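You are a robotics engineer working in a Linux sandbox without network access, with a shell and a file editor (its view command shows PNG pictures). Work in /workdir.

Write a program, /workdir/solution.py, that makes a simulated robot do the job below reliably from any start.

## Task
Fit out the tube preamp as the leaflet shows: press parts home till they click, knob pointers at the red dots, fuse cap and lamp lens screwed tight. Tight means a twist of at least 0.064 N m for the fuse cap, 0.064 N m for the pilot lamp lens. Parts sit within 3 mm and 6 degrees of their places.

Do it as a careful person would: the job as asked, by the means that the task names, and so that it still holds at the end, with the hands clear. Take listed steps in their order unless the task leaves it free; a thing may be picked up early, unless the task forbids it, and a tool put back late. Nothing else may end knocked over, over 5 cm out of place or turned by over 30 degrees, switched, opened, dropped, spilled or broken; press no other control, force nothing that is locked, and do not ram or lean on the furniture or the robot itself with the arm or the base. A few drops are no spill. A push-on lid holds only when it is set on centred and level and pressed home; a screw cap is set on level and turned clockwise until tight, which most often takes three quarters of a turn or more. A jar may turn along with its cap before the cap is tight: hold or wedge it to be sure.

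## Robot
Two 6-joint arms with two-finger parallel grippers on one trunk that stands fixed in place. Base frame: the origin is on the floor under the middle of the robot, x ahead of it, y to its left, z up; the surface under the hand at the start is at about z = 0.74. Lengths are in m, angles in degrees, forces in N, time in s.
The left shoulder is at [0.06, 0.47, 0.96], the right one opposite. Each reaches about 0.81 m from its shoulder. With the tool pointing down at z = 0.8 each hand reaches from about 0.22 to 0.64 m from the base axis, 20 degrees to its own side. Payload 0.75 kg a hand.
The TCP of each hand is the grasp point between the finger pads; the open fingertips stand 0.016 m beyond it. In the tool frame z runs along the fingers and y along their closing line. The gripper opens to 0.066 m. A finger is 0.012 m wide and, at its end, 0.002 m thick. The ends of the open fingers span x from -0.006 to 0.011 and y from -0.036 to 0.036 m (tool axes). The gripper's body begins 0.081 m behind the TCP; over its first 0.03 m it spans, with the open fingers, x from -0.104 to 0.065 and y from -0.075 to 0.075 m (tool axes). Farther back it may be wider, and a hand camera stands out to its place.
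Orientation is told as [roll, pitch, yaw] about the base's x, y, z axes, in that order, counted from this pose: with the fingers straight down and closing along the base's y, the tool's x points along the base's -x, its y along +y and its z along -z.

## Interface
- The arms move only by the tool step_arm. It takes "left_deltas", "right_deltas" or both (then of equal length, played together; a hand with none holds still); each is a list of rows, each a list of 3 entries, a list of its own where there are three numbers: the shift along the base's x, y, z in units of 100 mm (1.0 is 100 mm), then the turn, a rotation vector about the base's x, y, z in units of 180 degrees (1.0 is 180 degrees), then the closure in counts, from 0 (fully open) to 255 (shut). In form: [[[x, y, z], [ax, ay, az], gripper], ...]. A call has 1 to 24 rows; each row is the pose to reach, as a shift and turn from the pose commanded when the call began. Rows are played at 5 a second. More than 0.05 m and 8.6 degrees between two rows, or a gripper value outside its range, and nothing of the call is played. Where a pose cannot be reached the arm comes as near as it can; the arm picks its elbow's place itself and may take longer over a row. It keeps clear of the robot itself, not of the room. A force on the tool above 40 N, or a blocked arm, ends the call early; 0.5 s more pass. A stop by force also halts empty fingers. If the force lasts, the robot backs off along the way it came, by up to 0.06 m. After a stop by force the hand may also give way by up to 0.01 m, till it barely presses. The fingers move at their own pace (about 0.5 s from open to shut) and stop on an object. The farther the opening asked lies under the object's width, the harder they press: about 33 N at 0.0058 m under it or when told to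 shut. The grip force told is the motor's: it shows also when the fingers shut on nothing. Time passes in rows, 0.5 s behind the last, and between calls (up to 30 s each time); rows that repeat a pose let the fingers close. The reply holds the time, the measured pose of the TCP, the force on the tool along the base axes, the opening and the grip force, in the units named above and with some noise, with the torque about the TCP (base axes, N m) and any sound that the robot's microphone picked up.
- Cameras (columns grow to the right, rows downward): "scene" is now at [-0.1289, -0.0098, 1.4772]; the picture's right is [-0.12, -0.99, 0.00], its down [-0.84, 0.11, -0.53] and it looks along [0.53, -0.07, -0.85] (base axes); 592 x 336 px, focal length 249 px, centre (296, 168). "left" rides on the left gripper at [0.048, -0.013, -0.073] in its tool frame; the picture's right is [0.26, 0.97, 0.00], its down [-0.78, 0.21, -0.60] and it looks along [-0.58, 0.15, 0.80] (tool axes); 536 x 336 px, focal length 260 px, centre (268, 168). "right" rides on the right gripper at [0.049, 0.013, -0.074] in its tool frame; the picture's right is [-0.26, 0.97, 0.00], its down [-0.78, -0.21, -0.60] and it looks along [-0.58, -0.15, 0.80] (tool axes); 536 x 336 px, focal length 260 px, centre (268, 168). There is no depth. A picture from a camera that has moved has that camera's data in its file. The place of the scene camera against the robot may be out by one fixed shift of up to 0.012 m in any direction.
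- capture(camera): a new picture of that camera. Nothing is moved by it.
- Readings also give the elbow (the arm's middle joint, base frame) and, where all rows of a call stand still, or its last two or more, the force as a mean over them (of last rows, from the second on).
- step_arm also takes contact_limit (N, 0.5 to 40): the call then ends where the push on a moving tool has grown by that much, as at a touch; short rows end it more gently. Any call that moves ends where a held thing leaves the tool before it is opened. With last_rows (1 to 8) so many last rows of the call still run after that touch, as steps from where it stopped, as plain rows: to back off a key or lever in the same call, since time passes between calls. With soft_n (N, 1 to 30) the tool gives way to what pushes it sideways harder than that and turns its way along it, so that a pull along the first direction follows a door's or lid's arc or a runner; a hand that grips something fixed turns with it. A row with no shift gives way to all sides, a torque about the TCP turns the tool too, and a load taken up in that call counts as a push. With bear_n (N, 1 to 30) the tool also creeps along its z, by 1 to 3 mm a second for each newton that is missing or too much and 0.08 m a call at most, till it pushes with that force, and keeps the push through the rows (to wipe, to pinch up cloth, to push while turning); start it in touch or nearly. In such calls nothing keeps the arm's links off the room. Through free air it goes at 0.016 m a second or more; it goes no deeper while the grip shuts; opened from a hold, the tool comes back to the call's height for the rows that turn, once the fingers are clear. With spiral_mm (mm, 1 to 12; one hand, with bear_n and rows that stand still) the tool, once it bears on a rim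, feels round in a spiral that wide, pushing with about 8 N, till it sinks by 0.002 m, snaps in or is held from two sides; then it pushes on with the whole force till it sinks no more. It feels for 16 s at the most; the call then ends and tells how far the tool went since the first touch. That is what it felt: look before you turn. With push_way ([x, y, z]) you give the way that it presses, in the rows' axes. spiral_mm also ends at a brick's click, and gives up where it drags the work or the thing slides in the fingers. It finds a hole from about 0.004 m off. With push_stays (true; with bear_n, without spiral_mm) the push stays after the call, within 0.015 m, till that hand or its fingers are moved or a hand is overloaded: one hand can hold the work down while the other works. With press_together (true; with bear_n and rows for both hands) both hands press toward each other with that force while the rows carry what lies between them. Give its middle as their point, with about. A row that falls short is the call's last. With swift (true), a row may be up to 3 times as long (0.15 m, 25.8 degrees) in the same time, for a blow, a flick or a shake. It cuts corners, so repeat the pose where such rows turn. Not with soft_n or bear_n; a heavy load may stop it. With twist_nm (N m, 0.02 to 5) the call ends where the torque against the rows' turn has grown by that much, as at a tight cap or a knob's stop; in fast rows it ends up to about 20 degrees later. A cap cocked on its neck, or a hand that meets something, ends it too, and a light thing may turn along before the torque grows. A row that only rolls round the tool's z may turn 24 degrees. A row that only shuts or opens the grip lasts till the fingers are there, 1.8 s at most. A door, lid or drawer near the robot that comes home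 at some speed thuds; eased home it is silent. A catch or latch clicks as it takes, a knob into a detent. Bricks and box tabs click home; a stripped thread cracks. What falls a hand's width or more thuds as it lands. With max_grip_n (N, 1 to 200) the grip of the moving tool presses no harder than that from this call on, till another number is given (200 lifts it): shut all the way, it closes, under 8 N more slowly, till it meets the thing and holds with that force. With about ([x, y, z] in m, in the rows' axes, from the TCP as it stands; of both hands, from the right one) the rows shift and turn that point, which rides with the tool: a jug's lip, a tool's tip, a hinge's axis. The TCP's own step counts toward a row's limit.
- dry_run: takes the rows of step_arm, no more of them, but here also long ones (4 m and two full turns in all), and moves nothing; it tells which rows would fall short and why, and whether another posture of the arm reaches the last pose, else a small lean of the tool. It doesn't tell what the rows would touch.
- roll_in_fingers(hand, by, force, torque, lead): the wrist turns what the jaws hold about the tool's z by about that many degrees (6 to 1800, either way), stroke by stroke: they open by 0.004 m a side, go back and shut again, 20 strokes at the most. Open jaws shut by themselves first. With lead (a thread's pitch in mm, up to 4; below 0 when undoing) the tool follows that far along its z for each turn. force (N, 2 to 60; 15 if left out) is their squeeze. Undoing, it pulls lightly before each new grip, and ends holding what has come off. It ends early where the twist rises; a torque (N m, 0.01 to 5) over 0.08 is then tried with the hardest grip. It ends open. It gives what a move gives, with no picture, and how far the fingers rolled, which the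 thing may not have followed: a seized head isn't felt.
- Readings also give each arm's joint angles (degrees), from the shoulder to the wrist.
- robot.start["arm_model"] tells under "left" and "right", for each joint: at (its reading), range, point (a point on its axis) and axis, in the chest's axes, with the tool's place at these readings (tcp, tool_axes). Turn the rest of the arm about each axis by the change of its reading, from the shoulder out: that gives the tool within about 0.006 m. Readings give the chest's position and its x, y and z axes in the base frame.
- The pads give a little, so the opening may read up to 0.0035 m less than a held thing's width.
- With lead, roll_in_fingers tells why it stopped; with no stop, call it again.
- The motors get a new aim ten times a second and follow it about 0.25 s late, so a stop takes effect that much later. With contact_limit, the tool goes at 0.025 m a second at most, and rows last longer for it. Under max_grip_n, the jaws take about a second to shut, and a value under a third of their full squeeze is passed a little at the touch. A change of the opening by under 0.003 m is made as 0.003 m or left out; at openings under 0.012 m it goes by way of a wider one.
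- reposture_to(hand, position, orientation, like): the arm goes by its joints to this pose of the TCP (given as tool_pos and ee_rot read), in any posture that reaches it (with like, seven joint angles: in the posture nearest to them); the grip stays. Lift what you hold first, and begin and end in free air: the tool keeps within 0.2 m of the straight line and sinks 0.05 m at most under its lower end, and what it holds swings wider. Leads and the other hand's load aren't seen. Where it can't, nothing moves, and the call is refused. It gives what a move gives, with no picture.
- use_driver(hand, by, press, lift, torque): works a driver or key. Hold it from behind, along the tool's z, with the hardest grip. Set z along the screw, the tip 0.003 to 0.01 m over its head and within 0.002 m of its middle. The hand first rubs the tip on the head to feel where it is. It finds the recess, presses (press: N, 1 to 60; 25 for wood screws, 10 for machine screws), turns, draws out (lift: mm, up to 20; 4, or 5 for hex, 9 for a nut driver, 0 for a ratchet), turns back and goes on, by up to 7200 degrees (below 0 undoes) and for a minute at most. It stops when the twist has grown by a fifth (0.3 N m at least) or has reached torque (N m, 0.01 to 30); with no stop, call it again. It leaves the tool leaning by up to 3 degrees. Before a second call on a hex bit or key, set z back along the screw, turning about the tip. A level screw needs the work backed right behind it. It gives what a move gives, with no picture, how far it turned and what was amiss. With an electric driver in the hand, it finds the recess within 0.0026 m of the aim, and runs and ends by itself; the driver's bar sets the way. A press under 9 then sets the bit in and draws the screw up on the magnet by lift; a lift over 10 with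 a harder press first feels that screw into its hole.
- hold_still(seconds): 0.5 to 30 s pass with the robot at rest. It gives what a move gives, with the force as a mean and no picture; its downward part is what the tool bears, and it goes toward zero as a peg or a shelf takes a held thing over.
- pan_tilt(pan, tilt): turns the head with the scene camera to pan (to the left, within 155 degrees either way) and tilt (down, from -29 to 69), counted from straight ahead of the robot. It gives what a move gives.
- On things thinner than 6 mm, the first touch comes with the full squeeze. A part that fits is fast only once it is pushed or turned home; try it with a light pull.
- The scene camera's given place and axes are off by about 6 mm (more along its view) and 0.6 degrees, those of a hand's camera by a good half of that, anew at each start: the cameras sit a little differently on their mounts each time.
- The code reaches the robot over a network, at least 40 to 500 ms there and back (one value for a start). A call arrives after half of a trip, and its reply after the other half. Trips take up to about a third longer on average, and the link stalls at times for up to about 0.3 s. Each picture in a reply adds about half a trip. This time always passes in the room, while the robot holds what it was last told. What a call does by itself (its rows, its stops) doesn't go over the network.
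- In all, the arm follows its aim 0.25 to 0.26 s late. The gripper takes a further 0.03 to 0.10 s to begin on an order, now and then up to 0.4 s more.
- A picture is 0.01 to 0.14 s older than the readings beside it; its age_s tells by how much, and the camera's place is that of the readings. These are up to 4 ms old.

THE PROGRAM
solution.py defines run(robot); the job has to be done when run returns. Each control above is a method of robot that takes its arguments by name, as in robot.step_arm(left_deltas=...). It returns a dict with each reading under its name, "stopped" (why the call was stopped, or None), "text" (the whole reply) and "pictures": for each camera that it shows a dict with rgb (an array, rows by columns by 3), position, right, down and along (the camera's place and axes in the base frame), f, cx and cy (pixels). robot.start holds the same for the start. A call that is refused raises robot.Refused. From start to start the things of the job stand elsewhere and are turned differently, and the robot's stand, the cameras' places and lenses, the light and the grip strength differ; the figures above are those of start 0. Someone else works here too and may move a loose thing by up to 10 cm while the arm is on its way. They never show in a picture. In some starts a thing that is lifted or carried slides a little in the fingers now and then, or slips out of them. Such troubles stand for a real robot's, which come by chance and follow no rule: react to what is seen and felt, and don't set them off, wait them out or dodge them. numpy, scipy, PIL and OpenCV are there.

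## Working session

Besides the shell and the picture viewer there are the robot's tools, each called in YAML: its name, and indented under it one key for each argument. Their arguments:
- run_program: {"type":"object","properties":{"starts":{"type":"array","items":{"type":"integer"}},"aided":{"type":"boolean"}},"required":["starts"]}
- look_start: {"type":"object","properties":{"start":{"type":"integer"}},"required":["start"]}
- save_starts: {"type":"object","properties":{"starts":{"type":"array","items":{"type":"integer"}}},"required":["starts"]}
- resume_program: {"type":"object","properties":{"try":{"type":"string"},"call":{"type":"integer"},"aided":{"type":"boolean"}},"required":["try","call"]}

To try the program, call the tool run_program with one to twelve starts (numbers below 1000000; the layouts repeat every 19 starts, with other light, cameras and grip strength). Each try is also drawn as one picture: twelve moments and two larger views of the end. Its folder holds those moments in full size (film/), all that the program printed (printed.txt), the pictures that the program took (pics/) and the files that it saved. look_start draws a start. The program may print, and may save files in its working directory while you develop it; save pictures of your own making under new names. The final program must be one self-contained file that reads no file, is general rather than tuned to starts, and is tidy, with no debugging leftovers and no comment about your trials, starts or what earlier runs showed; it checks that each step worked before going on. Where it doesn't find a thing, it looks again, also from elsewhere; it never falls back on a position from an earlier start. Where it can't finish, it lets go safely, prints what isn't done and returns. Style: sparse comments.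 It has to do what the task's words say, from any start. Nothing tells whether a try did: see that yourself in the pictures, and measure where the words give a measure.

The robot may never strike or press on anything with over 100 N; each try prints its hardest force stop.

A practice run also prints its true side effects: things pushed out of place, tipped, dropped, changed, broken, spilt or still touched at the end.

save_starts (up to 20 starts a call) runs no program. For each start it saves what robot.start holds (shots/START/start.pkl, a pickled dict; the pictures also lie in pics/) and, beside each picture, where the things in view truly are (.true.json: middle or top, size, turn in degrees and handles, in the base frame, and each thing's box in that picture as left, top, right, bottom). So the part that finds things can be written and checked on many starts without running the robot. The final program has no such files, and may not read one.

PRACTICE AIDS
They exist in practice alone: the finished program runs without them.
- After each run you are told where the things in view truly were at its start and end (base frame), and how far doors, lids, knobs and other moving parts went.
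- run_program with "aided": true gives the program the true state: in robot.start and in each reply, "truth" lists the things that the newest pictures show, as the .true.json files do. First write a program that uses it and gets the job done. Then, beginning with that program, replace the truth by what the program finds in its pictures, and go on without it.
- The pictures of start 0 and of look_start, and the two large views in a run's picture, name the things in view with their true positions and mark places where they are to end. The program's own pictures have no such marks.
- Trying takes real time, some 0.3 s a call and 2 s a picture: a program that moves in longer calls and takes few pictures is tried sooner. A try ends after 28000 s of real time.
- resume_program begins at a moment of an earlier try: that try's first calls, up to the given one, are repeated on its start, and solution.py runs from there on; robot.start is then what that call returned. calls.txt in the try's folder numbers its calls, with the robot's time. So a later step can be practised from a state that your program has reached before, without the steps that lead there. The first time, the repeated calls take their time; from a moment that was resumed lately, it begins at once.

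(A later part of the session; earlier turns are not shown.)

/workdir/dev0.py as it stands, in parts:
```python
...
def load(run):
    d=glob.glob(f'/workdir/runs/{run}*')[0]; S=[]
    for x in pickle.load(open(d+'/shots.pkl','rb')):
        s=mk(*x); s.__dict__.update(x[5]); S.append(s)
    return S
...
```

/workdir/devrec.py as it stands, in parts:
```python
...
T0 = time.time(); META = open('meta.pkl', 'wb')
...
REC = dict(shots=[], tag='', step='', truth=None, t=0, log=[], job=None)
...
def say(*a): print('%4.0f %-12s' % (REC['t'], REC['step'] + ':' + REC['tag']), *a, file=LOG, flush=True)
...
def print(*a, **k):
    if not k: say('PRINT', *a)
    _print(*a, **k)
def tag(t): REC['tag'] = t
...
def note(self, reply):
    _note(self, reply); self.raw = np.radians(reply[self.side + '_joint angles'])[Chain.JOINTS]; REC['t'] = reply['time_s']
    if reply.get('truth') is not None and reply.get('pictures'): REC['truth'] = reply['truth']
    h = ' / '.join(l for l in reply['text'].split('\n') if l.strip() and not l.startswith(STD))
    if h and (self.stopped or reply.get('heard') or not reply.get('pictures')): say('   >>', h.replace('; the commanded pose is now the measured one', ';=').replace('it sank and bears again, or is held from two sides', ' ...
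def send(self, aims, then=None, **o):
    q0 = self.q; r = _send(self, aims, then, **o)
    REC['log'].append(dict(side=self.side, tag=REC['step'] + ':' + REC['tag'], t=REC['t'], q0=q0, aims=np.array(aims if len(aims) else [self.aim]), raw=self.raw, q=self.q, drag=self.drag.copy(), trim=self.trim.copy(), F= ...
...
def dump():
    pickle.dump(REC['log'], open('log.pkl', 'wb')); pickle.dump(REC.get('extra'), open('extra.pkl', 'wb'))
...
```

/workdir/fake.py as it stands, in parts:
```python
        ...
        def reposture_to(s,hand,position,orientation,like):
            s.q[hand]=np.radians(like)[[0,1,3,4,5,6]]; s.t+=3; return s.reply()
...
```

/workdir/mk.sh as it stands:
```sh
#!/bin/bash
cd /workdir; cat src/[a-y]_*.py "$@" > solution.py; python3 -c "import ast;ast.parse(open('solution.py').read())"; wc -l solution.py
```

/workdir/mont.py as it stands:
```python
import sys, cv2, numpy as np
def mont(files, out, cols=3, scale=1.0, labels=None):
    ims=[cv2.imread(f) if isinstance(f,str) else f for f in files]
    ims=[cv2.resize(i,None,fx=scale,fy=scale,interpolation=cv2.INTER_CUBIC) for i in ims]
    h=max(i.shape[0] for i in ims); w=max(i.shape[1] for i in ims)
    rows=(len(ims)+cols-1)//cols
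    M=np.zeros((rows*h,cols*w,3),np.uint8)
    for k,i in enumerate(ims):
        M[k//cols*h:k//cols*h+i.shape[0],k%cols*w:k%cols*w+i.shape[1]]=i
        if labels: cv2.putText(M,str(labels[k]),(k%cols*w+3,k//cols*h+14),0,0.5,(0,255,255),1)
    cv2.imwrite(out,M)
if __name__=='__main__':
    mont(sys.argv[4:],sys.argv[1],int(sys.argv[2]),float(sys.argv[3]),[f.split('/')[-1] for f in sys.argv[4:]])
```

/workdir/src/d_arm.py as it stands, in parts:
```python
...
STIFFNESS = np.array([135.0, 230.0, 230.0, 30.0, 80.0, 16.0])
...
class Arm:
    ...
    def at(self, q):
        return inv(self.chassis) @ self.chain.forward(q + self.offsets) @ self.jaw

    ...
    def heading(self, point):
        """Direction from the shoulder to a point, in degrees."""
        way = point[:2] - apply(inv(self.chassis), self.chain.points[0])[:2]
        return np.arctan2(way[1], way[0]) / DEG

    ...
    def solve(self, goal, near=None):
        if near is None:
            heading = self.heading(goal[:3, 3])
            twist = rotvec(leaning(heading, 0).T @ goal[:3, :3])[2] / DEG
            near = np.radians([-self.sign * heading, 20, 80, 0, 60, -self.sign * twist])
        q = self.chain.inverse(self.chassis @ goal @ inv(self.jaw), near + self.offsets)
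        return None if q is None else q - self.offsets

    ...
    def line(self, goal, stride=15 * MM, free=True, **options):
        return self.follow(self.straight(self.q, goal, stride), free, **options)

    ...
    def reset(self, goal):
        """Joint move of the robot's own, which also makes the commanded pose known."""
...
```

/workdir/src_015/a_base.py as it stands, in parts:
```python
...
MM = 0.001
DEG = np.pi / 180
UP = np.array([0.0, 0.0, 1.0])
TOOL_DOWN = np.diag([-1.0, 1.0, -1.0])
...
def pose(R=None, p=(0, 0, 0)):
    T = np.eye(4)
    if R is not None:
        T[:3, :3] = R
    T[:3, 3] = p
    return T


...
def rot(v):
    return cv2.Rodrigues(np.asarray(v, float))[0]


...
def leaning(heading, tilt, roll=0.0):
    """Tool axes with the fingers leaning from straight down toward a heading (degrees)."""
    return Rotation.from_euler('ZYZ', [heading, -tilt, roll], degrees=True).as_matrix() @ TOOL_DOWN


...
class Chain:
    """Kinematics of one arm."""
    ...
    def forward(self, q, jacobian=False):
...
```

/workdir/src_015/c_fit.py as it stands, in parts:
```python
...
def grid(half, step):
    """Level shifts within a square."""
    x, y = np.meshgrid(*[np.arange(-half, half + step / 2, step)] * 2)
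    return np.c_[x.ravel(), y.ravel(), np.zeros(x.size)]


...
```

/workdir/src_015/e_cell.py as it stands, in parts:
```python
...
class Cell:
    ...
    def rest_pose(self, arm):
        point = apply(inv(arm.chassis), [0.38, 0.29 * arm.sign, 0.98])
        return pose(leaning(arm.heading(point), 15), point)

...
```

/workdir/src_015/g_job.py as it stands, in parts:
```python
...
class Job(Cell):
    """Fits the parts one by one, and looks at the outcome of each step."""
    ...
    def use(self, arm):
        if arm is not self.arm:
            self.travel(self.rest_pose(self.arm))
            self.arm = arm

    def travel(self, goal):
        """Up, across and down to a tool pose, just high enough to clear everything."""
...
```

```bash
cd /workdir && cat > t3.py <<'F'
import pickle,sys,numpy as np
np.set_printoptions(precision=2,suppress=True,linewidth=220,floatmode='fixed',sign=' ')
L=pickle.load(open(f'runs/{sys.argv[1]}/log.pkl','rb'))
a,b=float(sys.argv[2]),float(sys.argv[3])
D=180/np.pi; p=None
for e in L:
    if a<=e['t']<=b:
        if p is None or e['tag'].endswith('travel'): p=e; print('q',e['q']*D)
        print('%5.1f %-6s n%-2d'%(e['t'],e['tag'].split(':')[1],len(e['aims'])),'aim',((e['aims'][-1]-p['q'])*D)[:5],'q',((e['q']-p['q'])*D)[:5],'raw',((e['raw']-p['q'])*D)[:5],'tool',((e['tool']-p['tool'])[:3,3]*1000).round(1))
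F
python3 t3.py 016_start15 62 112 | cut -c1-200
```

```text
q [45.98 50.27 42.43 -0.08 85.81 -8.75]
 63.4 travel n8  aim [-0.22 -1.02  0.19  0.14 -0.23] q [ 0.00  0.00  0.00  0.00  0.00] raw [ 0.02 -0.07 -0.03 -0.02 -0.01] tool [ 0.00  0.00  0.00]
 65.0 sink1  n3  aim [-0.25  1.12  0.42  0.18 -0.86] q [ 0.00  1.31  1.14  0.13 -1.32] raw [ 0.02  1.23  1.27  0.18 -1.41] tool [ -1.40  -0.80 -19.10]
 66.2 sink2  n1  aim [-0.31  1.44  0.42 -0.13 -1.57] q [-0.15  1.73  1.22  0.02 -1.73] raw [-0.18  1.63  1.37 -0.02 -1.81] tool [  0.40  -1.80 -23.60]
 67.5 centre n1  aim [-0.04  0.96  0.42  0.18 -1.15] q [-0.17  1.75  1.53  0.18 -1.84] raw [-0.18  1.73  1.57  0.18 -1.81] tool [ -0.50  -2.20 -25.50]
 68.8 centre n1  aim [ 0.01  0.96  0.42 -0.17 -1.96] q [-0.16  1.78  0.91 -0.04 -1.78] raw [-0.18  1.73  0.97 -0.02 -1.81] tool [  1.40  -1.00 -22.50]
 70.0 centre n1  aim [ 0.04  0.96  0.42  0.18 -0.98] q [-0.17  1.77  0.90  0.07 -1.15] raw [-0.18  1.73  0.87  0.08 -1.11] tool [ -0.20  -2.40 -22.40]
 71.3 centre n1  aim [ 0.09  0.96  0.42  0.18 -1.51] q [-0.14  1.74  0.75  0.10 -1.16] raw [-0.18  1.73  0.67  0.18 -1.01] tool [ -0.00  -1.60 -21.30]
 73.3 plunge n5  aim [ 0.11  2.72  0.42 -0.10 -2.15] q [-0.05  3.03  1.08 -0.12 -2.00] raw [-0.08  3.03  1.07 -0.12 -1.91] tool [ -0.50  -1.90 -35.90]
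 75.5 rise   n6  aim [ 0.16  0.26 -3.47 -0.29  3.12] q [-0.04  2.60 -2.60 -0.22  2.69] raw [-0.08  2.53 -2.53 -0.22  2.69] tool [ -1.20  -3.00 -12.40]
q [ 27.42  25.15  93.60   0.16  59.84  10.80]
 78.7 travel n11 aim [-0.11 -2.04 -0.05 -0.04 -0.09] q [ 0.00  0.00  0.00  0.00  0.00] raw [-0.02 -0.05 -0.00 -0.06  0.06] tool [ 0.00  0.00  0.00]
 80.2 sink1  n3  aim [-0.29  1.87 -0.28 -0.41 -1.36] q [-0.18  2.19  0.07 -0.47 -1.16] raw [-0.22  2.15  0.10 -0.46 -1.24] tool [  1.00  -2.70 -17.40]
 81.6 sink2  n2  aim [-0.31  2.71 -0.28  0.06 -2.00] q [-0.17  3.19  0.06 -0.26 -1.78] raw [-0.22  3.15  0.10 -0.26 -1.74] tool [  0.80  -2.00 -25.20]
 82.8 centre n1  aim [-0.34  2.23 -0.28  0.13 -2.09] q [-0.29  3.20  0.06  0.18 -1.96] raw [-0.32  3.15  0.10  0.14 -1.94] tool [  1.10  -1.40 -25.30]
 84.0 centre n1  aim [-0.05  2.23 -0.28 -0.34 -1.61] q [-0.21  3.11  0.19 -0.24 -1.74] raw [-0.22  3.15  0.10 -0.26 -1.64] tool [  0.20  -2.60 -25.20]
 85.2 centre n1  aim [-0.05  2.23 -0.28 -0.01 -2.31] q [-0.21  3.21 -0.02  0.01 -1.56] raw [-0.22  3.15  0.10 -0.06 -1.64] tool [  0.30  -1.70 -25.00]
 86.4 centre n1  aim [-0.05  2.23 -0.28 -0.38 -2.32] q [-0.23  3.14  0.08 -0.26 -2.26] raw [-0.22  3.15 -0.00 -0.26 -2.14] tool [  2.50  -1.60 -24.90]
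 88.2 plunge n4  aim [-0.04  3.92 -0.28 -0.04 -2.99] q [-0.18  3.95  0.22 -0.14 -3.23] raw [-0.22  3.95  0.20 -0.16 -3.24] tool [  2.70  -0.60 -31.90]
 90.4 rise   n6  aim [-0.01 -0.99 -2.16 -0.03  1.46] q [-0.21  0.62 -1.02  0.15  1.09] raw [-0.22  0.65 -1.10  0.14  1.16] tool [ 1.70 -0.40 -0.20]
q [49.05 54.33 37.31 -1.22 79.59  7.24]
 93.7 travel n11 aim [ 0.34 -0.75 -0.04 -0.18 -0.49] q [ 0.00  0.00  0.00  0.00  0.00] raw [ 0.05 -0.03 -0.01 -0.08  0.01] tool [ 0.00  0.00  0.00]
 95.2 sink1  n3  aim [ 0.26  1.11  0.19  0.22 -1.54] q [ 0.03  1.52  0.28  0.18 -1.12] raw [ 0.05  1.57  0.19  0.12 -0.99] tool [ -0.40   1.00 -17.20]
 96.5 sink2  n1  aim [ 0.02  1.62  0.19  0.23 -1.98] q [ 0.01  2.34  0.34  0.20 -1.60] raw [ 0.05  2.37  0.29  0.12 -1.49] tool [ -0.30   0.90 -26.10]
 97.7 centre n1  aim [ 0.00  1.14  0.19  0.23 -2.14] q [ 0.03  2.58  0.11  0.39 -1.63] raw [ 0.05  2.37  0.49  0.42 -1.79] tool [ -0.70   1.90 -27.30]
 99.1 centre n1  aim [-0.03  1.14  0.19 -0.18 -1.64] q [ 0.03  2.34  1.35 -0.10 -2.06] raw [ 0.05  2.37  1.29 -0.08 -1.99] tool [ -1.20  -1.40 -31.50]
100.3 centre n1  aim [-0.05  1.14  0.19  0.27 -3.02] q [ 0.04  2.40  1.15 -0.06 -2.84] raw [ 0.05  2.37  1.19 -0.08 -2.89] tool [  0.80   1.30 -30.70]
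101.5 centre n1  aim [-0.09  1.14  0.19  0.42 -2.39] q [ 0.04  2.39  1.06  0.14 -2.67] raw [ 0.05  2.37  1.09  0.12 -2.69] tool [  0.00   1.60 -30.20]
102.7 plunge n1  aim [-0.12  2.03  0.19  0.44 -2.87] q [ 0.05  2.80  0.52  0.13 -2.62] raw [ 0.05  2.67  0.69  0.12 -2.69] tool [  0.80   2.50 -31.40]
104.8 rise   n6  aim [-0.06  0.02 -4.55  0.41  2.85] q [ 0.02  2.55 -4.34  0.23  3.17] raw [ 0.05  2.57 -4.41  0.22  3.21] tool [-0.30  1.20 -3.90]
q [60.89 45.05 64.66 -0.05 61.63  0.27]
107.4 travel n8  aim [ 0.25 -2.30  0.20  0.19 -0.43] q [ 0.00  0.00  0.00  0.00  0.00] raw [ 0.01  0.05  0.04  0.05 -0.03] tool [ 0.00  0.00  0.00]
109.1 sink1  n3  aim [ 0.21  1.18 -0.03  0.19 -2.75] q [ 0.02  1.27  0.54  0.34 -2.91] raw [ 0.01  1.25  0.54  0.35 -2.83] tool [  0.90   4.20 -13.90]
110.5 sink2  n2  aim [ 0.21  1.93 -0.03 -0.30 -3.47] q [ 0.03  1.99  0.58 -0.33 -3.47] raw [ 0.01  1.95  0.64 -0.25 -3.43] tool [  2.40   3.30 -21.00]
111.6 centre n1  aim [-0.03  1.45 -0.03  0.17 -2.83] q [ 0.03  2.05  0.62 -0.22 -2.86] raw [ 0.01  2.05  0.64 -0.15 -2.83] tool [  1.10   1.20 -22.10]
```

```bash
cd /workdir && cat > t3.py <<'F'
from dev0 import *
np.set_printoptions(precision=2,suppress=True,linewidth=220,floatmode='fixed',sign=' ')
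X=[]
for n in (15,16):
    st=pickle.load(open(f'shots/{n}/start.pkl','rb')); ch={s:Chain(st,s) for s in ('left','right')}
    L=pickle.load(open(f'runs/016_start{n}/log.pkl','rb')); prev=None
    for e in L:
        c=ch[e['side']]; T,J=c.forward(e['q'],True); e['J']=J; e['tau']=J.T@np.r_[e['F'],e['M']]; e['d']=e['aims'][-1]-e['q']; e['c']=c
        e['prev']=prev if prev is not None and prev['side']==e['side'] else None; prev=e; e['n']=n; X.append(e)
tau=np.array([e['tau'] for e in X]); d=np.array([e['d'] for e in X])/DEG; tag=np.array([e['tag'][1:] for e in X]); side=np.array([e['side'] for e in X])
for j in range(6):
    k=np.polyfit(tau[:,j],d[:,j],1); print(j,'K',1/k[0]/DEG,'off',k[1],'res',np.std(d[:,j]-np.polyval(k,tau[:,j])),'tau sd',tau[:,j].std())
pickle.dump(X,open('X.pkl','wb')) if 0 else 0
K=STIFFNESS
dl=d*DEG+tau/K; dl-=dl.mean(0)
for e,v in list(zip(X,dl))[14:42]:
    h=np.arctan2(*(e['c'].forward(e['q'])[:2,3]-e['c'].points[0][:2])[::-1]); R=rot(-UP*h)
    w=e['J']@v; s=e['J']@(e['aims'][-1]-e['prev']['aims'][-1])
    print('%5.1f %-6s'%(e['t'],e['tag'][1:]),'tau/K',-e['tau']/K/DEG,'delta',v/DEG,'pos',(R@w[:3]/MM).round(1),'rot',R@w[3:]/DEG,'step rot',R@s[3:]/DEG)
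F
python3 t3.py | cut -c1-230
```

```text
0 K -330.1173126906881 off -0.009812163575879173 res 0.14034028632435827 tau sd 0.33049091018987853
1 K -234.7091663464592 off -0.8692117983705148 res 0.5457746102048193 tau sd 1.773918330143392
2 K -1341.571289750434 off -0.42105733047017513 res 0.39272373281242257 tau sd 2.4420709050219696
3 K -183.33049462205105 off 0.019892100641958947 res 0.17902719464085787 tau sd 0.11570338054656783
4 K -1130.7466154656972 off -0.027290633722859274 res 0.32845978171614176 tau sd 1.839461817117617
5 K -249.48722996783627 off -0.015856710414103765 res 0.22905789368036172 tau sd 0.04706917716463696
 30.5 centre tau/K [ 0.09 -0.04  0.10 -0.15  0.07 -0.21] delta [-0.11 -0.17  0.15  0.04 -0.80  0.29] pos [ 2.20 -0.70  0.70] rot [ 0.04 -0.82 -0.42] step rot [-0.30 -0.11  0.38]
 31.8 centre tau/K [-0.05 -0.02  0.02 -0.24 -0.10 -0.11] delta [ 0.05 -0.20  0.25  0.14 -0.71  0.19] pos [ 1.40  0.80  0.50] rot [ 0.12 -0.66 -0.22] step rot [-0.00 -0.07  0.00]
 33.0 centre tau/K [ 0.04 -0.04  0.04 -0.15 -0.02 -0.11] delta [-0.02 -0.14  0.16  0.01 -0.73  0.23] pos [ 1.90 -0.10  0.40] rot [ 0.01 -0.71 -0.26] step rot [-0.00 -0.06  0.00]
 34.5 plunge tau/K [-0.07  0.44  0.27 -0.02 -0.13  0.07] delta [ 0.07  0.37 -0.43 -0.04  0.06 -0.02] pos [ 1.70  0.40 -1.00] rot [-0.03 -0.00  0.11] step rot [-0.02  0.78  0.01]
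 36.7 rise   tau/K [-0.06 -0.82 -0.25 -0.40  0.66 -0.29] delta [ 0.10 -0.29 -0.04  0.22 -0.95  0.45] pos [ 4.10  1.50  2.50] rot [ 0.20 -1.29 -0.45] step rot [-0.05 -2.47 -0.01]
 39.9 travel tau/K [-0.11 -0.70 -1.34 -0.20 -3.28  0.09] delta [ 0.18  0.81  1.62  0.23  2.75 -0.18] pos [-16.40   3.00 -19.40] rot [ 0.25  5.17  0.43] step rot [ 2.19 -7.17 18.52]
 41.4 sink1  tau/K [ 0.02  0.69  0.44 -0.30  0.20 -0.17] delta [ 0.10  0.27 -1.47  0.23  0.30 -0.07] pos [ 4.10  1.80  5.40] rot [ 0.21 -0.90  0.16] step rot [-0.40  1.04  0.50]
 42.7 sink2  tau/K [-0.14 -0.54 -1.18  0.05 -3.08 -0.00] delta [ 0.31  1.06  0.28 -0.05  2.85  0.15] pos [-12.80   3.30 -14.30] rot [ 0.02  4.20  0.24] step rot [ 0.36 -0.67 -0.02]
 44.4 plunge tau/K [-0.17 -0.69 -1.34 -0.21 -3.21  0.02] delta [ 0.35  0.95  0.91  0.15  3.09  0.19] pos [-16.10   4.40 -16.80] rot [ 0.22  4.95  0.22] step rot [-0.29  0.48 -0.45]
 46.6 rise   tau/K [-0.22 -0.82 -0.28 -0.37  0.56  0.00] delta [ 0.37 -0.51 -0.37  0.36 -0.67  0.38] pos [ 4.40  5.20  7.80] rot [ 0.40 -1.54 -0.03] step rot [-0.15 -0.61 -0.14]
 49.3 travel tau/K [ 0.06  0.09  1.27  0.01  2.83 -0.01] delta [ 0.18 -1.57 -0.93 -0.14 -3.49  0.25] pos [ 20.50   1.80  22.30] rot [ 0.02 -6.00  0.11] step rot [  0.62  -1.53 -10.66]
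 50.9 sink1  tau/K [ 0.10 -0.31 -1.09 -0.31 -2.32 -0.39] delta [ 0.09  0.72  0.90  0.12  1.57  0.68] pos [-12.10   1.00 -12.70] rot [ 0.14  3.17 -0.69] step rot [-0.04  1.38  0.12]
 52.1 sink2  tau/K [-0.02  0.04 -0.50 -0.29 -1.38 -0.12] delta [ 0.20  0.35  0.47  0.13  0.76  0.27] pos [-6.10  2.20 -6.40] rot [ 0.13  1.57 -0.15] step rot [-0.04 -0.34  0.02]
 53.2 centre tau/K [-0.06  0.33  0.81 -0.06  1.53 -0.10] delta [ 0.02 -0.42 -1.19 -0.19 -1.34  0.03] pos [12.20 -0.10 11.20] rot [-0.12 -2.95  0.12] step rot [-0.06  0.28  0.11]
 54.4 centre tau/K [ 0.07 -0.43 -0.84 -0.14 -1.45 -0.15] delta [-0.12  0.34  0.57 -0.14  0.91  0.38] pos [-7.10 -1.80 -6.90] rot [-0.11  1.81 -0.47] step rot [ 0.00 -0.73 -0.27]
 55.5 centre tau/K [-0.09 -0.02  0.19 -0.36  0.58 -0.16] delta [ 0.04 -0.10 -0.40  0.26 -0.71  0.29] pos [ 4.80  1.30  3.40] rot [ 0.31 -1.21 -0.32] step rot [-0.05  0.52 -0.01]
 56.7 centre tau/K [ 0.01 -0.31 -0.47  0.13 -0.60  0.19] delta [-0.06  0.19  0.29  0.04  0.25 -0.32] pos [-2.90 -0.50 -3.50] rot [-0.02  0.74  0.23] step rot [ 0.30  0.10  0.15]
 58.5 plunge tau/K [ 0.07  0.42  0.10  0.32 -0.41  0.26] delta [-0.14  0.20 -0.34 -0.08 -0.02 -0.35] pos [ 1.40 -1.60 -0.20] rot [-0.12 -0.14  0.23] step rot [ 0.04  0.09  0.03]
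 60.7 rise   tau/K [ 0.02 -0.78 -0.33 -0.09  0.26 -0.02] delta [-0.07 -0.63  0.01  0.09 -0.27 -0.22] pos [ 2.30 -0.40  6.40] rot [ 0.06 -0.88  0.12] step rot [-0.06 -1.83  0.08]
 63.4 travel tau/K [ 0.06 -0.60 -1.28  0.05 -3.00 -0.11] delta [-0.27  0.45  1.78  0.08  2.50 -0.03] pos [-15.90  -2.40 -14.20] rot [ 0.08  4.73 -0.25] step rot [ 1.62  8.66  8.44]
 65.0 sink1  tau/K [-0.13  0.75  0.47  0.03  0.15  0.14] delta [-0.12 -0.07 -0.88  0.01  0.04  0.03] pos [ 3.50 -1.10  5.30] rot [ 0.01 -0.91 -0.15] step rot [ 0.04  1.74 -0.43]
 66.2 sink2  tau/K [-0.07  0.41  0.05 -0.33 -0.58  0.04] delta [-0.08  0.18 -0.54  0.16  0.46  0.09] pos [ 0.30 -0.30  1.00] rot [ 0.16  0.09 -0.19] step rot [-0.31 -0.39 -0.04]
 67.5 centre tau/K [-0.07  0.24  0.52  0.05  1.26 -0.14] delta [ 0.22 -0.17 -1.32 -0.07 -0.85  0.01] pos [ 8.50  1.90  8.50] rot [-0.07 -2.33  0.21] step rot [ 0.31 -0.06  0.54]
 68.8 centre tau/K [ 0.01  0.31  0.32 -0.19  0.41 -0.15] delta [ 0.16 -0.26 -0.50  0.04 -0.87  0.27] pos [ 5.40  1.70  5.20] rot [ 0.05 -1.63 -0.11] step rot [-0.35 -0.81  0.08]
 70.0 centre tau/K [ 0.05 -0.77 -1.22  0.25 -2.49 -0.07] delta [ 0.18  0.83  1.05 -0.16  2.38  0.28] pos [-13.80   1.20 -13.80] rot [-0.16  4.27 -0.09] step rot [ 0.34  0.99 -0.46]
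 71.3 centre tau/K [-0.09 -0.52 -1.21 -0.07 -2.93  0.00] delta [ 0.33  0.61  1.19  0.13  2.30 -0.09] pos [-13.70   3.70 -12.30] rot [ 0.13  4.10  0.40] step rot [-0.00 -0.54  0.41]
 73.3 plunge tau/K [ 0.04 -0.08 -0.64 -0.17 -1.99  0.15] delta [ 0.13  0.64  0.29  0.17  1.57 -0.08] pos [-7.80  1.80 -7.90] rot [ 0.17  2.50  0.18] step rot [-0.28  1.12  0.08]
 75.5 rise   tau/K [ 0.07 -0.28  0.48 -0.12  2.18 -0.07] delta [ 0.14 -1.19 -1.04  0.02 -2.03  0.19] pos [ 12.60   1.40  17.10] rot [ 0.02 -4.26 -0.04] step rot [-0.19 -1.08  0.20]
```

```bash
cd /workdir && cat > air2.py <<'F'
def run(robot):
    R = REC['extra'] = []
    try:
        job = Job(robot); arm = job.right
        arm.reset(job.rest_pose(arm)); job.arm = arm
        p = MM * np.array([-58, -131, 70]); goal = pose(leaning(arm.heading(p), 0), p); job.travel(goal)
        def go(name, aim, rows=1):
            tag(name); arm.send([aim] * rows)
        for k in range(5): go('zero', arm.aim)
        for name, j, st, n in (('roll', 5, .12, 8), ('pitch', 4, .15, 12), ('fore', 3, .12, 8), ('elbow', 2, .15, 10)):
            for sg in (1, -1):
                for k in range(n): go(name, arm.aim + sg * st * DEG * np.eye(6)[j])
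        for sg in (1, -1):
            for k in range(10): go('pitch3', arm.aim + sg * .15 * DEG * np.eye(6)[4], 5)
        h = arm.heading(p) * DEG
        for sg in (-1, 1):
            for k in range(12): go('radial', arm.solve(pose(None, sg * .6 * MM * np.array([np.cos(h), np.sin(h), 0])) @ arm.at(arm.aim), arm.aim))
    except Exception: print(traceback.format_exc())
    finally: say('wall %.0f' % (time.time() - T0)); dump()
F
./mk.sh devrec.py air2.py
```

```text
1562 solution.py
```

run_program:
  starts: [15]

```text
start 15: the program ran to its end; ended at 171 s after 127 calls; force stops 0; side effects: none; picture: runs/017_start15/film.png
truly, at the start (base frame, m): preamp chassis middle [0.523, 0.064, 0.808], turned -91.0 degrees; small vacuum tube middle [0.487, 0.365, 0.788], turned -91.0 degrees; tube shield middle [0.67, -0.153, 0.783], turned -91.0 degrees; small vacuum tube middle [0.486, 0.3, 0.788], turned -91.0 degrees; tube shield middle [0.669, -0.213, 0.783], turned -91.0 degrees; small vacuum tube middle [0.547, 0.364, 0.788], turned -91.0 degrees; tube shield middle [0.608, -0.152, 0.783], turned -91.0 degrees; small vacuum tube middle [0.546, 0.299, 0.788], turned -91.0 degrees; tube shield middle [0.607, -0.212, 0.783], turned -91.0 degrees; input transformer middle [0.617, 0.368, 0.788], turned -91.0 degrees; input transformer middle [0.616, 0.293, 0.788], turned -91.0 degrees; large rectifier tube middle [0.68, 0.33, 0.8], turned -91.0 degrees; gain knob middle [0.535, -0.151, 0.761], turned -91.0 degrees; level knob middle [0.534, -0.211, 0.761], turned -91.0 degrees; gain knob middle [0.47, -0.15, 0.761], turned -91.0 degrees; level knob middle [0.469, -0.21, 0.761], turned -91.0 degrees
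truly, at the end (base frame, m): preamp chassis middle [0.523, 0.064, 0.808], turned -91.0 degrees; small vacuum tube middle [0.487, 0.365, 0.788], turned -91.0 degrees; tube shield middle [0.67, -0.153, 0.783], turned -91.0 degrees; small vacuum tube middle [0.486, 0.3, 0.788], turned -91.0 degrees; tube shield middle [0.669, -0.213, 0.783], turned -91.0 degrees; small vacuum tube middle [0.547, 0.364, 0.788], turned -91.0 degrees; tube shield middle [0.608, -0.152, 0.783], turned -91.0 degrees; small vacuum tube middle [0.546, 0.299, 0.788], turned -91.0 degrees; tube shield middle [0.607, -0.212, 0.783], turned -91.0 degrees; input transformer middle [0.617, 0.368, 0.788], turned -91.0 degrees; input transformer middle [0.616, 0.293, 0.788], turned -91.0 degrees; large rectifier tube middle [0.68, 0.33, 0.8], turned -91.0 degrees; gain knob middle [0.535, -0.151, 0.761], turned -91.0 degrees; level knob middle [0.534, -0.211, 0.761], turned -91.0 degrees; gain knob middle [0.47, -0.15, 0.761], turned -91.0 degrees; level knob middle [0.469, -0.21, 0.761], turned -91.0 degrees
```

```bash
cd /workdir && cat > t3.py <<'F'
import pickle,sys,numpy as np
np.set_printoptions(precision=2,suppress=True,linewidth=250,floatmode='fixed',sign=' ')
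L=pickle.load(open(f'runs/017_start15/log.pkl','rb')); D=180/np.pi
import matplotlib; matplotlib.use('Agg'); import matplotlib.pyplot as P
E=[e for e in L if e['tag'][1:]]; q0=E[0]['q']
f,ax=P.subplots(7,1,figsize=(16,13),sharex=True)
for j in range(6):
    ax[j].plot([(e['aims'][-1]-q0)[j]*D for e in E],'k.-'); ax[j].plot([(e['q']-q0)[j]*D for e in E],'r.-'); ax[j].plot([(e['raw']-q0)[j]*D for e in E],'g.'); ax[j].set_ylabel(j); ax[j].grid()
ax[6].plot([(e['tool']-E[0]['tool'])[:3,3]*1e3 for e in E],'.-'); ax[6].grid()
P.tight_layout(); P.savefig('v/a.png')
F
python3 t3.py
```

```text
Traceback (most recent call last):
  File "/workdir/t3.py", line 4, in <module>
    import matplotlib; matplotlib.use('Agg'); import matplotlib.pyplot as P
    ^^^^^^^^^^^^^^^^^
ModuleNotFoundError: No module named 'matplotlib'
```

```bash
cd /workdir && cat > plot.py <<'F'
import cv2,numpy as np
def plots(panels,W=1600,H=170,out='v/a.png'):
    ims=[]
    for name,curves in panels:
        im=np.full((H,W,3),255,np.uint8); lo=min(np.min(c) for c in curves); hi=max(np.max(c) for c in curves)
        y=lambda v:int(H-8-(v-lo)/(hi-lo+1e-9)*(H-16)); st=10**np.floor(np.log10((hi-lo)/2+1e-9)); st*=5 if (hi-lo)/st>12 else 1
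        for g in np.arange(np.ceil(lo/st)*st,hi,st): cv2.line(im,(40,y(g)),(W,y(g)),(225,225,225)); cv2.putText(im,'%.1f'%g,(0,y(g)+4),0,.35,(0,0,0))
        for c,col in zip(curves,((0,0,0),(0,0,255),(0,160,0),(255,0,0))):
            p=np.int32([(45+k*(W-50)/len(c),y(v)) for k,v in enumerate(c)]); cv2.polylines(im,[p],False,col,1,cv2.LINE_AA)
            for u in p: cv2.circle(im,tuple(map(int,u)),2,col,-1)
        cv2.putText(im,name,(50,14),0,.5,(0,0,0)); im[-1]=0; ims.append(im)
    cv2.imwrite(out,np.vstack(ims))
F
cat > t3.py <<'F'
import pickle,sys,numpy as np
from plot import plots
L=pickle.load(open(f'runs/017_start15/log.pkl','rb')); D=180/np.pi
E=[e for e in L if e['tag'][1:]]; q0=E[0]['q']
plots([(str(j),[[(e['aims'][-1]-q0)[j]*D for e in E],[(e['q']-q0)[j]*D for e in E],[(e['raw']-q0)[j]*D for e in E]]) for j in range(6)]+[('xyz',np.array([(e['tool']-E[0]['tool'])[:3,3]*1e3 for e in E]).T)])
F
python3 t3.py
```

```text
(no output)
```

View /workdir/v/a.png

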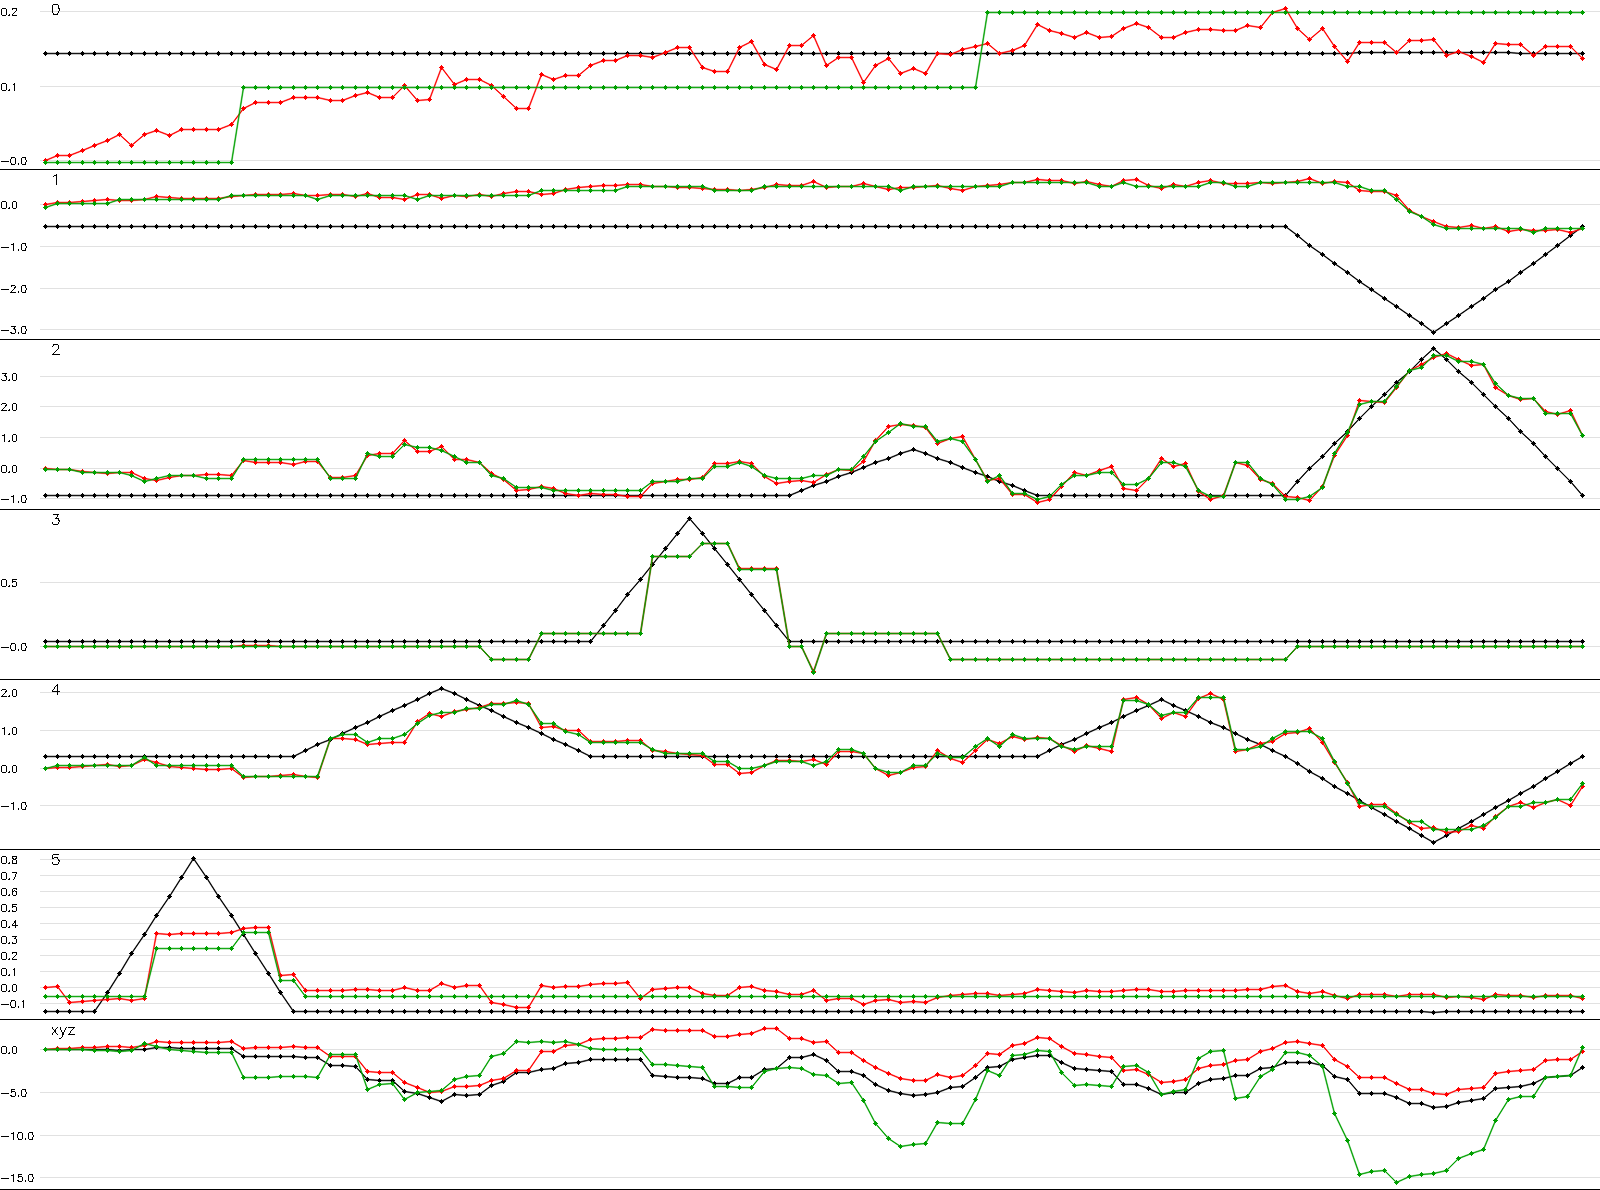

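```bash
cd /workdir && cat > air2.py <<'F'
def run(robot):
    R = REC['extra'] = []
    try:
        job = Job(robot); arm = job.right
        arm.reset(job.rest_pose(arm)); job.arm = arm
        p = MM * np.array([-58, -131, 70]); goal = pose(leaning(arm.heading(p), 0), p); job.travel(goal)
        def go(name, aim, rows=1):
            tag(name); arm.aim = aim; T = arm.chain.forward(aim); q0 = arm.q
            angles = Rotation.from_matrix(T[:3, :3] @ TOOL_DOWN).as_euler('xyz', degrees=True)
            r = robot.reposture_to(hand=arm.side, position=T[:3, 3].tolist(), orientation=angles.tolist(), like=np.degrees(np.insert(aim, 2, 0)).tolist()); arm.note(r)
            REC['log'].append(dict(tag=':' + name, t=REC['t'], aims=[aim], q=arm.q, raw=arm.raw, tool=arm.tool))
            return r
        print(go('zero', arm.aim)['text'])
        for name, j, st, n in (('roll', 5, .12, 6), ('pitch', 4, .15, 10), ('elbow', 2, .2, 8), ('sh', 1, .3, 9)):
            for sg in (1, -1):
                for k in range(n): go(name, arm.aim + sg * st * DEG * np.eye(6)[j])
    except Exception: print(traceback.format_exc())
    finally: say('wall %.0f' % (time.time() - T0)); dump()
F
./mk.sh devrec.py air2.py
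```

```text
1561 solution.py
```

run_program:
  starts: [15]

```text
start 15: the program ran to its end; ended at 86 s after 69 calls; force stops 0; side effects: none; picture: runs/018_start15/film.png
truly, at the start (base frame, m): preamp chassis middle [0.523, 0.064, 0.808], turned -91.0 degrees; small vacuum tube middle [0.487, 0.365, 0.788], turned -91.0 degrees; tube shield middle [0.67, -0.153, 0.783], turned -91.0 degrees; small vacuum tube middle [0.486, 0.3, 0.788], turned -91.0 degrees; tube shield middle [0.669, -0.213, 0.783], turned -91.0 degrees; small vacuum tube middle [0.547, 0.364, 0.788], turned -91.0 degrees; tube shield middle [0.608, -0.152, 0.783], turned -91.0 degrees; small vacuum tube middle [0.546, 0.299, 0.788], turned -91.0 degrees; tube shield middle [0.607, -0.212, 0.783], turned -91.0 degrees; input transformer middle [0.617, 0.368, 0.788], turned -91.0 degrees; input transformer middle [0.616, 0.293, 0.788], turned -91.0 degrees; large rectifier tube middle [0.68, 0.33, 0.8], turned -91.0 degrees; gain knob middle [0.535, -0.151, 0.761], turned -91.0 degrees; level knob middle [0.534, -0.211, 0.761], turned -91.0 degrees; gain knob middle [0.47, -0.15, 0.761], turned -91.0 degrees; level knob middle [0.469, -0.21, 0.761], turned -91.0 degrees
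truly, at the end (base frame, m): preamp chassis middle [0.523, 0.064, 0.808], turned -91.0 degrees; small vacuum tube middle [0.487, 0.365, 0.788], turned -91.0 degrees; small vacuum tube middle [0.486, 0.3, 0.788], turned -91.0 degrees; tube shield middle [0.669, -0.213, 0.783], turned -91.0 degrees; small vacuum tube middle [0.547, 0.364, 0.788], turned -91.0 degrees; tube shield middle [0.608, -0.152, 0.783], turned -91.0 degrees; small vacuum tube middle [0.546, 0.299, 0.788], turned -91.0 degrees; tube shield middle [0.607, -0.212, 0.783], turned -91.0 degrees; input transformer middle [0.617, 0.368, 0.788], turned -91.0 degrees; input transformer middle [0.616, 0.293, 0.788], turned -91.0 degrees; large rectifier tube middle [0.68, 0.33, 0.8], turned -91.0 degrees; gain knob middle [0.535, -0.151, 0.761], turned -91.0 degrees; level knob middle [0.534, -0.211, 0.761], turned -91.0 degrees; gain knob middle [0.47, -0.15, 0.761], turned -91.0 degrees; level knob middle [0.469, -0.21, 0.761], turned -91.0 degrees; fuse cap middle [0.534, -0.271, 0.764], turned -91.0 degrees
time_s: 7.3
left_tool_pos: [0.4067, 0.3518, 1.0876]
left_ee_rot: [0.2, 0.7, 0.0]
left_contact_force: [2.1, -0.5, 0.5]
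left_torque: [0.06, 0.16, 0.01]
left_width: 0.0659
left_grasp_force: 0.0
left_joint angles: [18.8, 2.1, 0.0, 82.3, 0.0, 96.4, 18.7]
left_elbow: [0.1271, 0.4468, 1.258]
right_tool_pos: [0.4594, -0.0587, 0.87]
right_ee_rot: [0.1, 0.1, 45.9]
right_contact_force: [-8.8, -10.0, -1.5]
right_torque: [0.25, -0.3, 0.0]
right_width: 0.0659
right_grasp_force: 0.1
right_joint angles: [45.8, 52.7, 0.0, 42.0, 0.1, 85.4, -0.1]
right_elbow: [0.2511, -0.2729, 1.0939]
chest position: [-0.0, -0.0001, 0.9602]
chest axes: [[1.0, 0.0, 0.0], [0.0, 1.0, 0.0], [0.0, 0.0, 1.0]]
head pan, tilt: [3.0, 51.7]
```

```bash
cd /workdir && sed -i 's/017_/018_/' t3.py && python3 t3.py; head -c 900 runs/018_start15/printed.txt; tail -5 runs/018_start15/calls.txt; tail -3 runs/018_start15/log.txt
```

```text
time_s: 7.3
left_tool_pos: [0.4067, 0.3518, 1.0876]
left_ee_rot: [0.2, 0.7, 0.0]
left_contact_force: [2.1, -0.5, 0.5]
left_torque: [0.06, 0.16, 0.01]
left_width: 0.0659
left_grasp_force: 0.0
left_joint angles: [18.8, 2.1, 0.0, 82.3, 0.0, 96.4, 18.7]
left_elbow: [0.1271, 0.4468, 1.258]
right_tool_pos: [0.4594, -0.0587, 0.87]
right_ee_rot: [0.1, 0.1, 45.9]
right_contact_force: [-8.8, -10.0, -1.5]
right_torque: [0.25, -0.3, 0.0]
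right_width: 0.0659
right_grasp_force: 0.1
right_joint angles: [45.8, 52.7, 0.0, 42.0, 0.1, 85.4, -0.1]
right_elbow: [0.2511, -0.2729, 1.0939]
chest position: [-0.0, -0.0001, 0.9602]
chest axes: [[1.0, 0.0, 0.0], [0.0, 1.0, 0.0], [0.0, 0.0, 1.0]]
head pan, tilt: [3.0, 51.7]
65 80.8 s reposture_to
66 82.0 s reposture_to
67 83.1 s reposture_to
68 84.3 s reposture_to
69 85.5 s reposture_to
chest axes: [[1.0, 0.0, 0.0], [0.0, 1.0, 0.0], [0.0, 0.0, 1.0]]
head pan, tilt: [3.0, 51.7]
  86 :sh          wall 114
```

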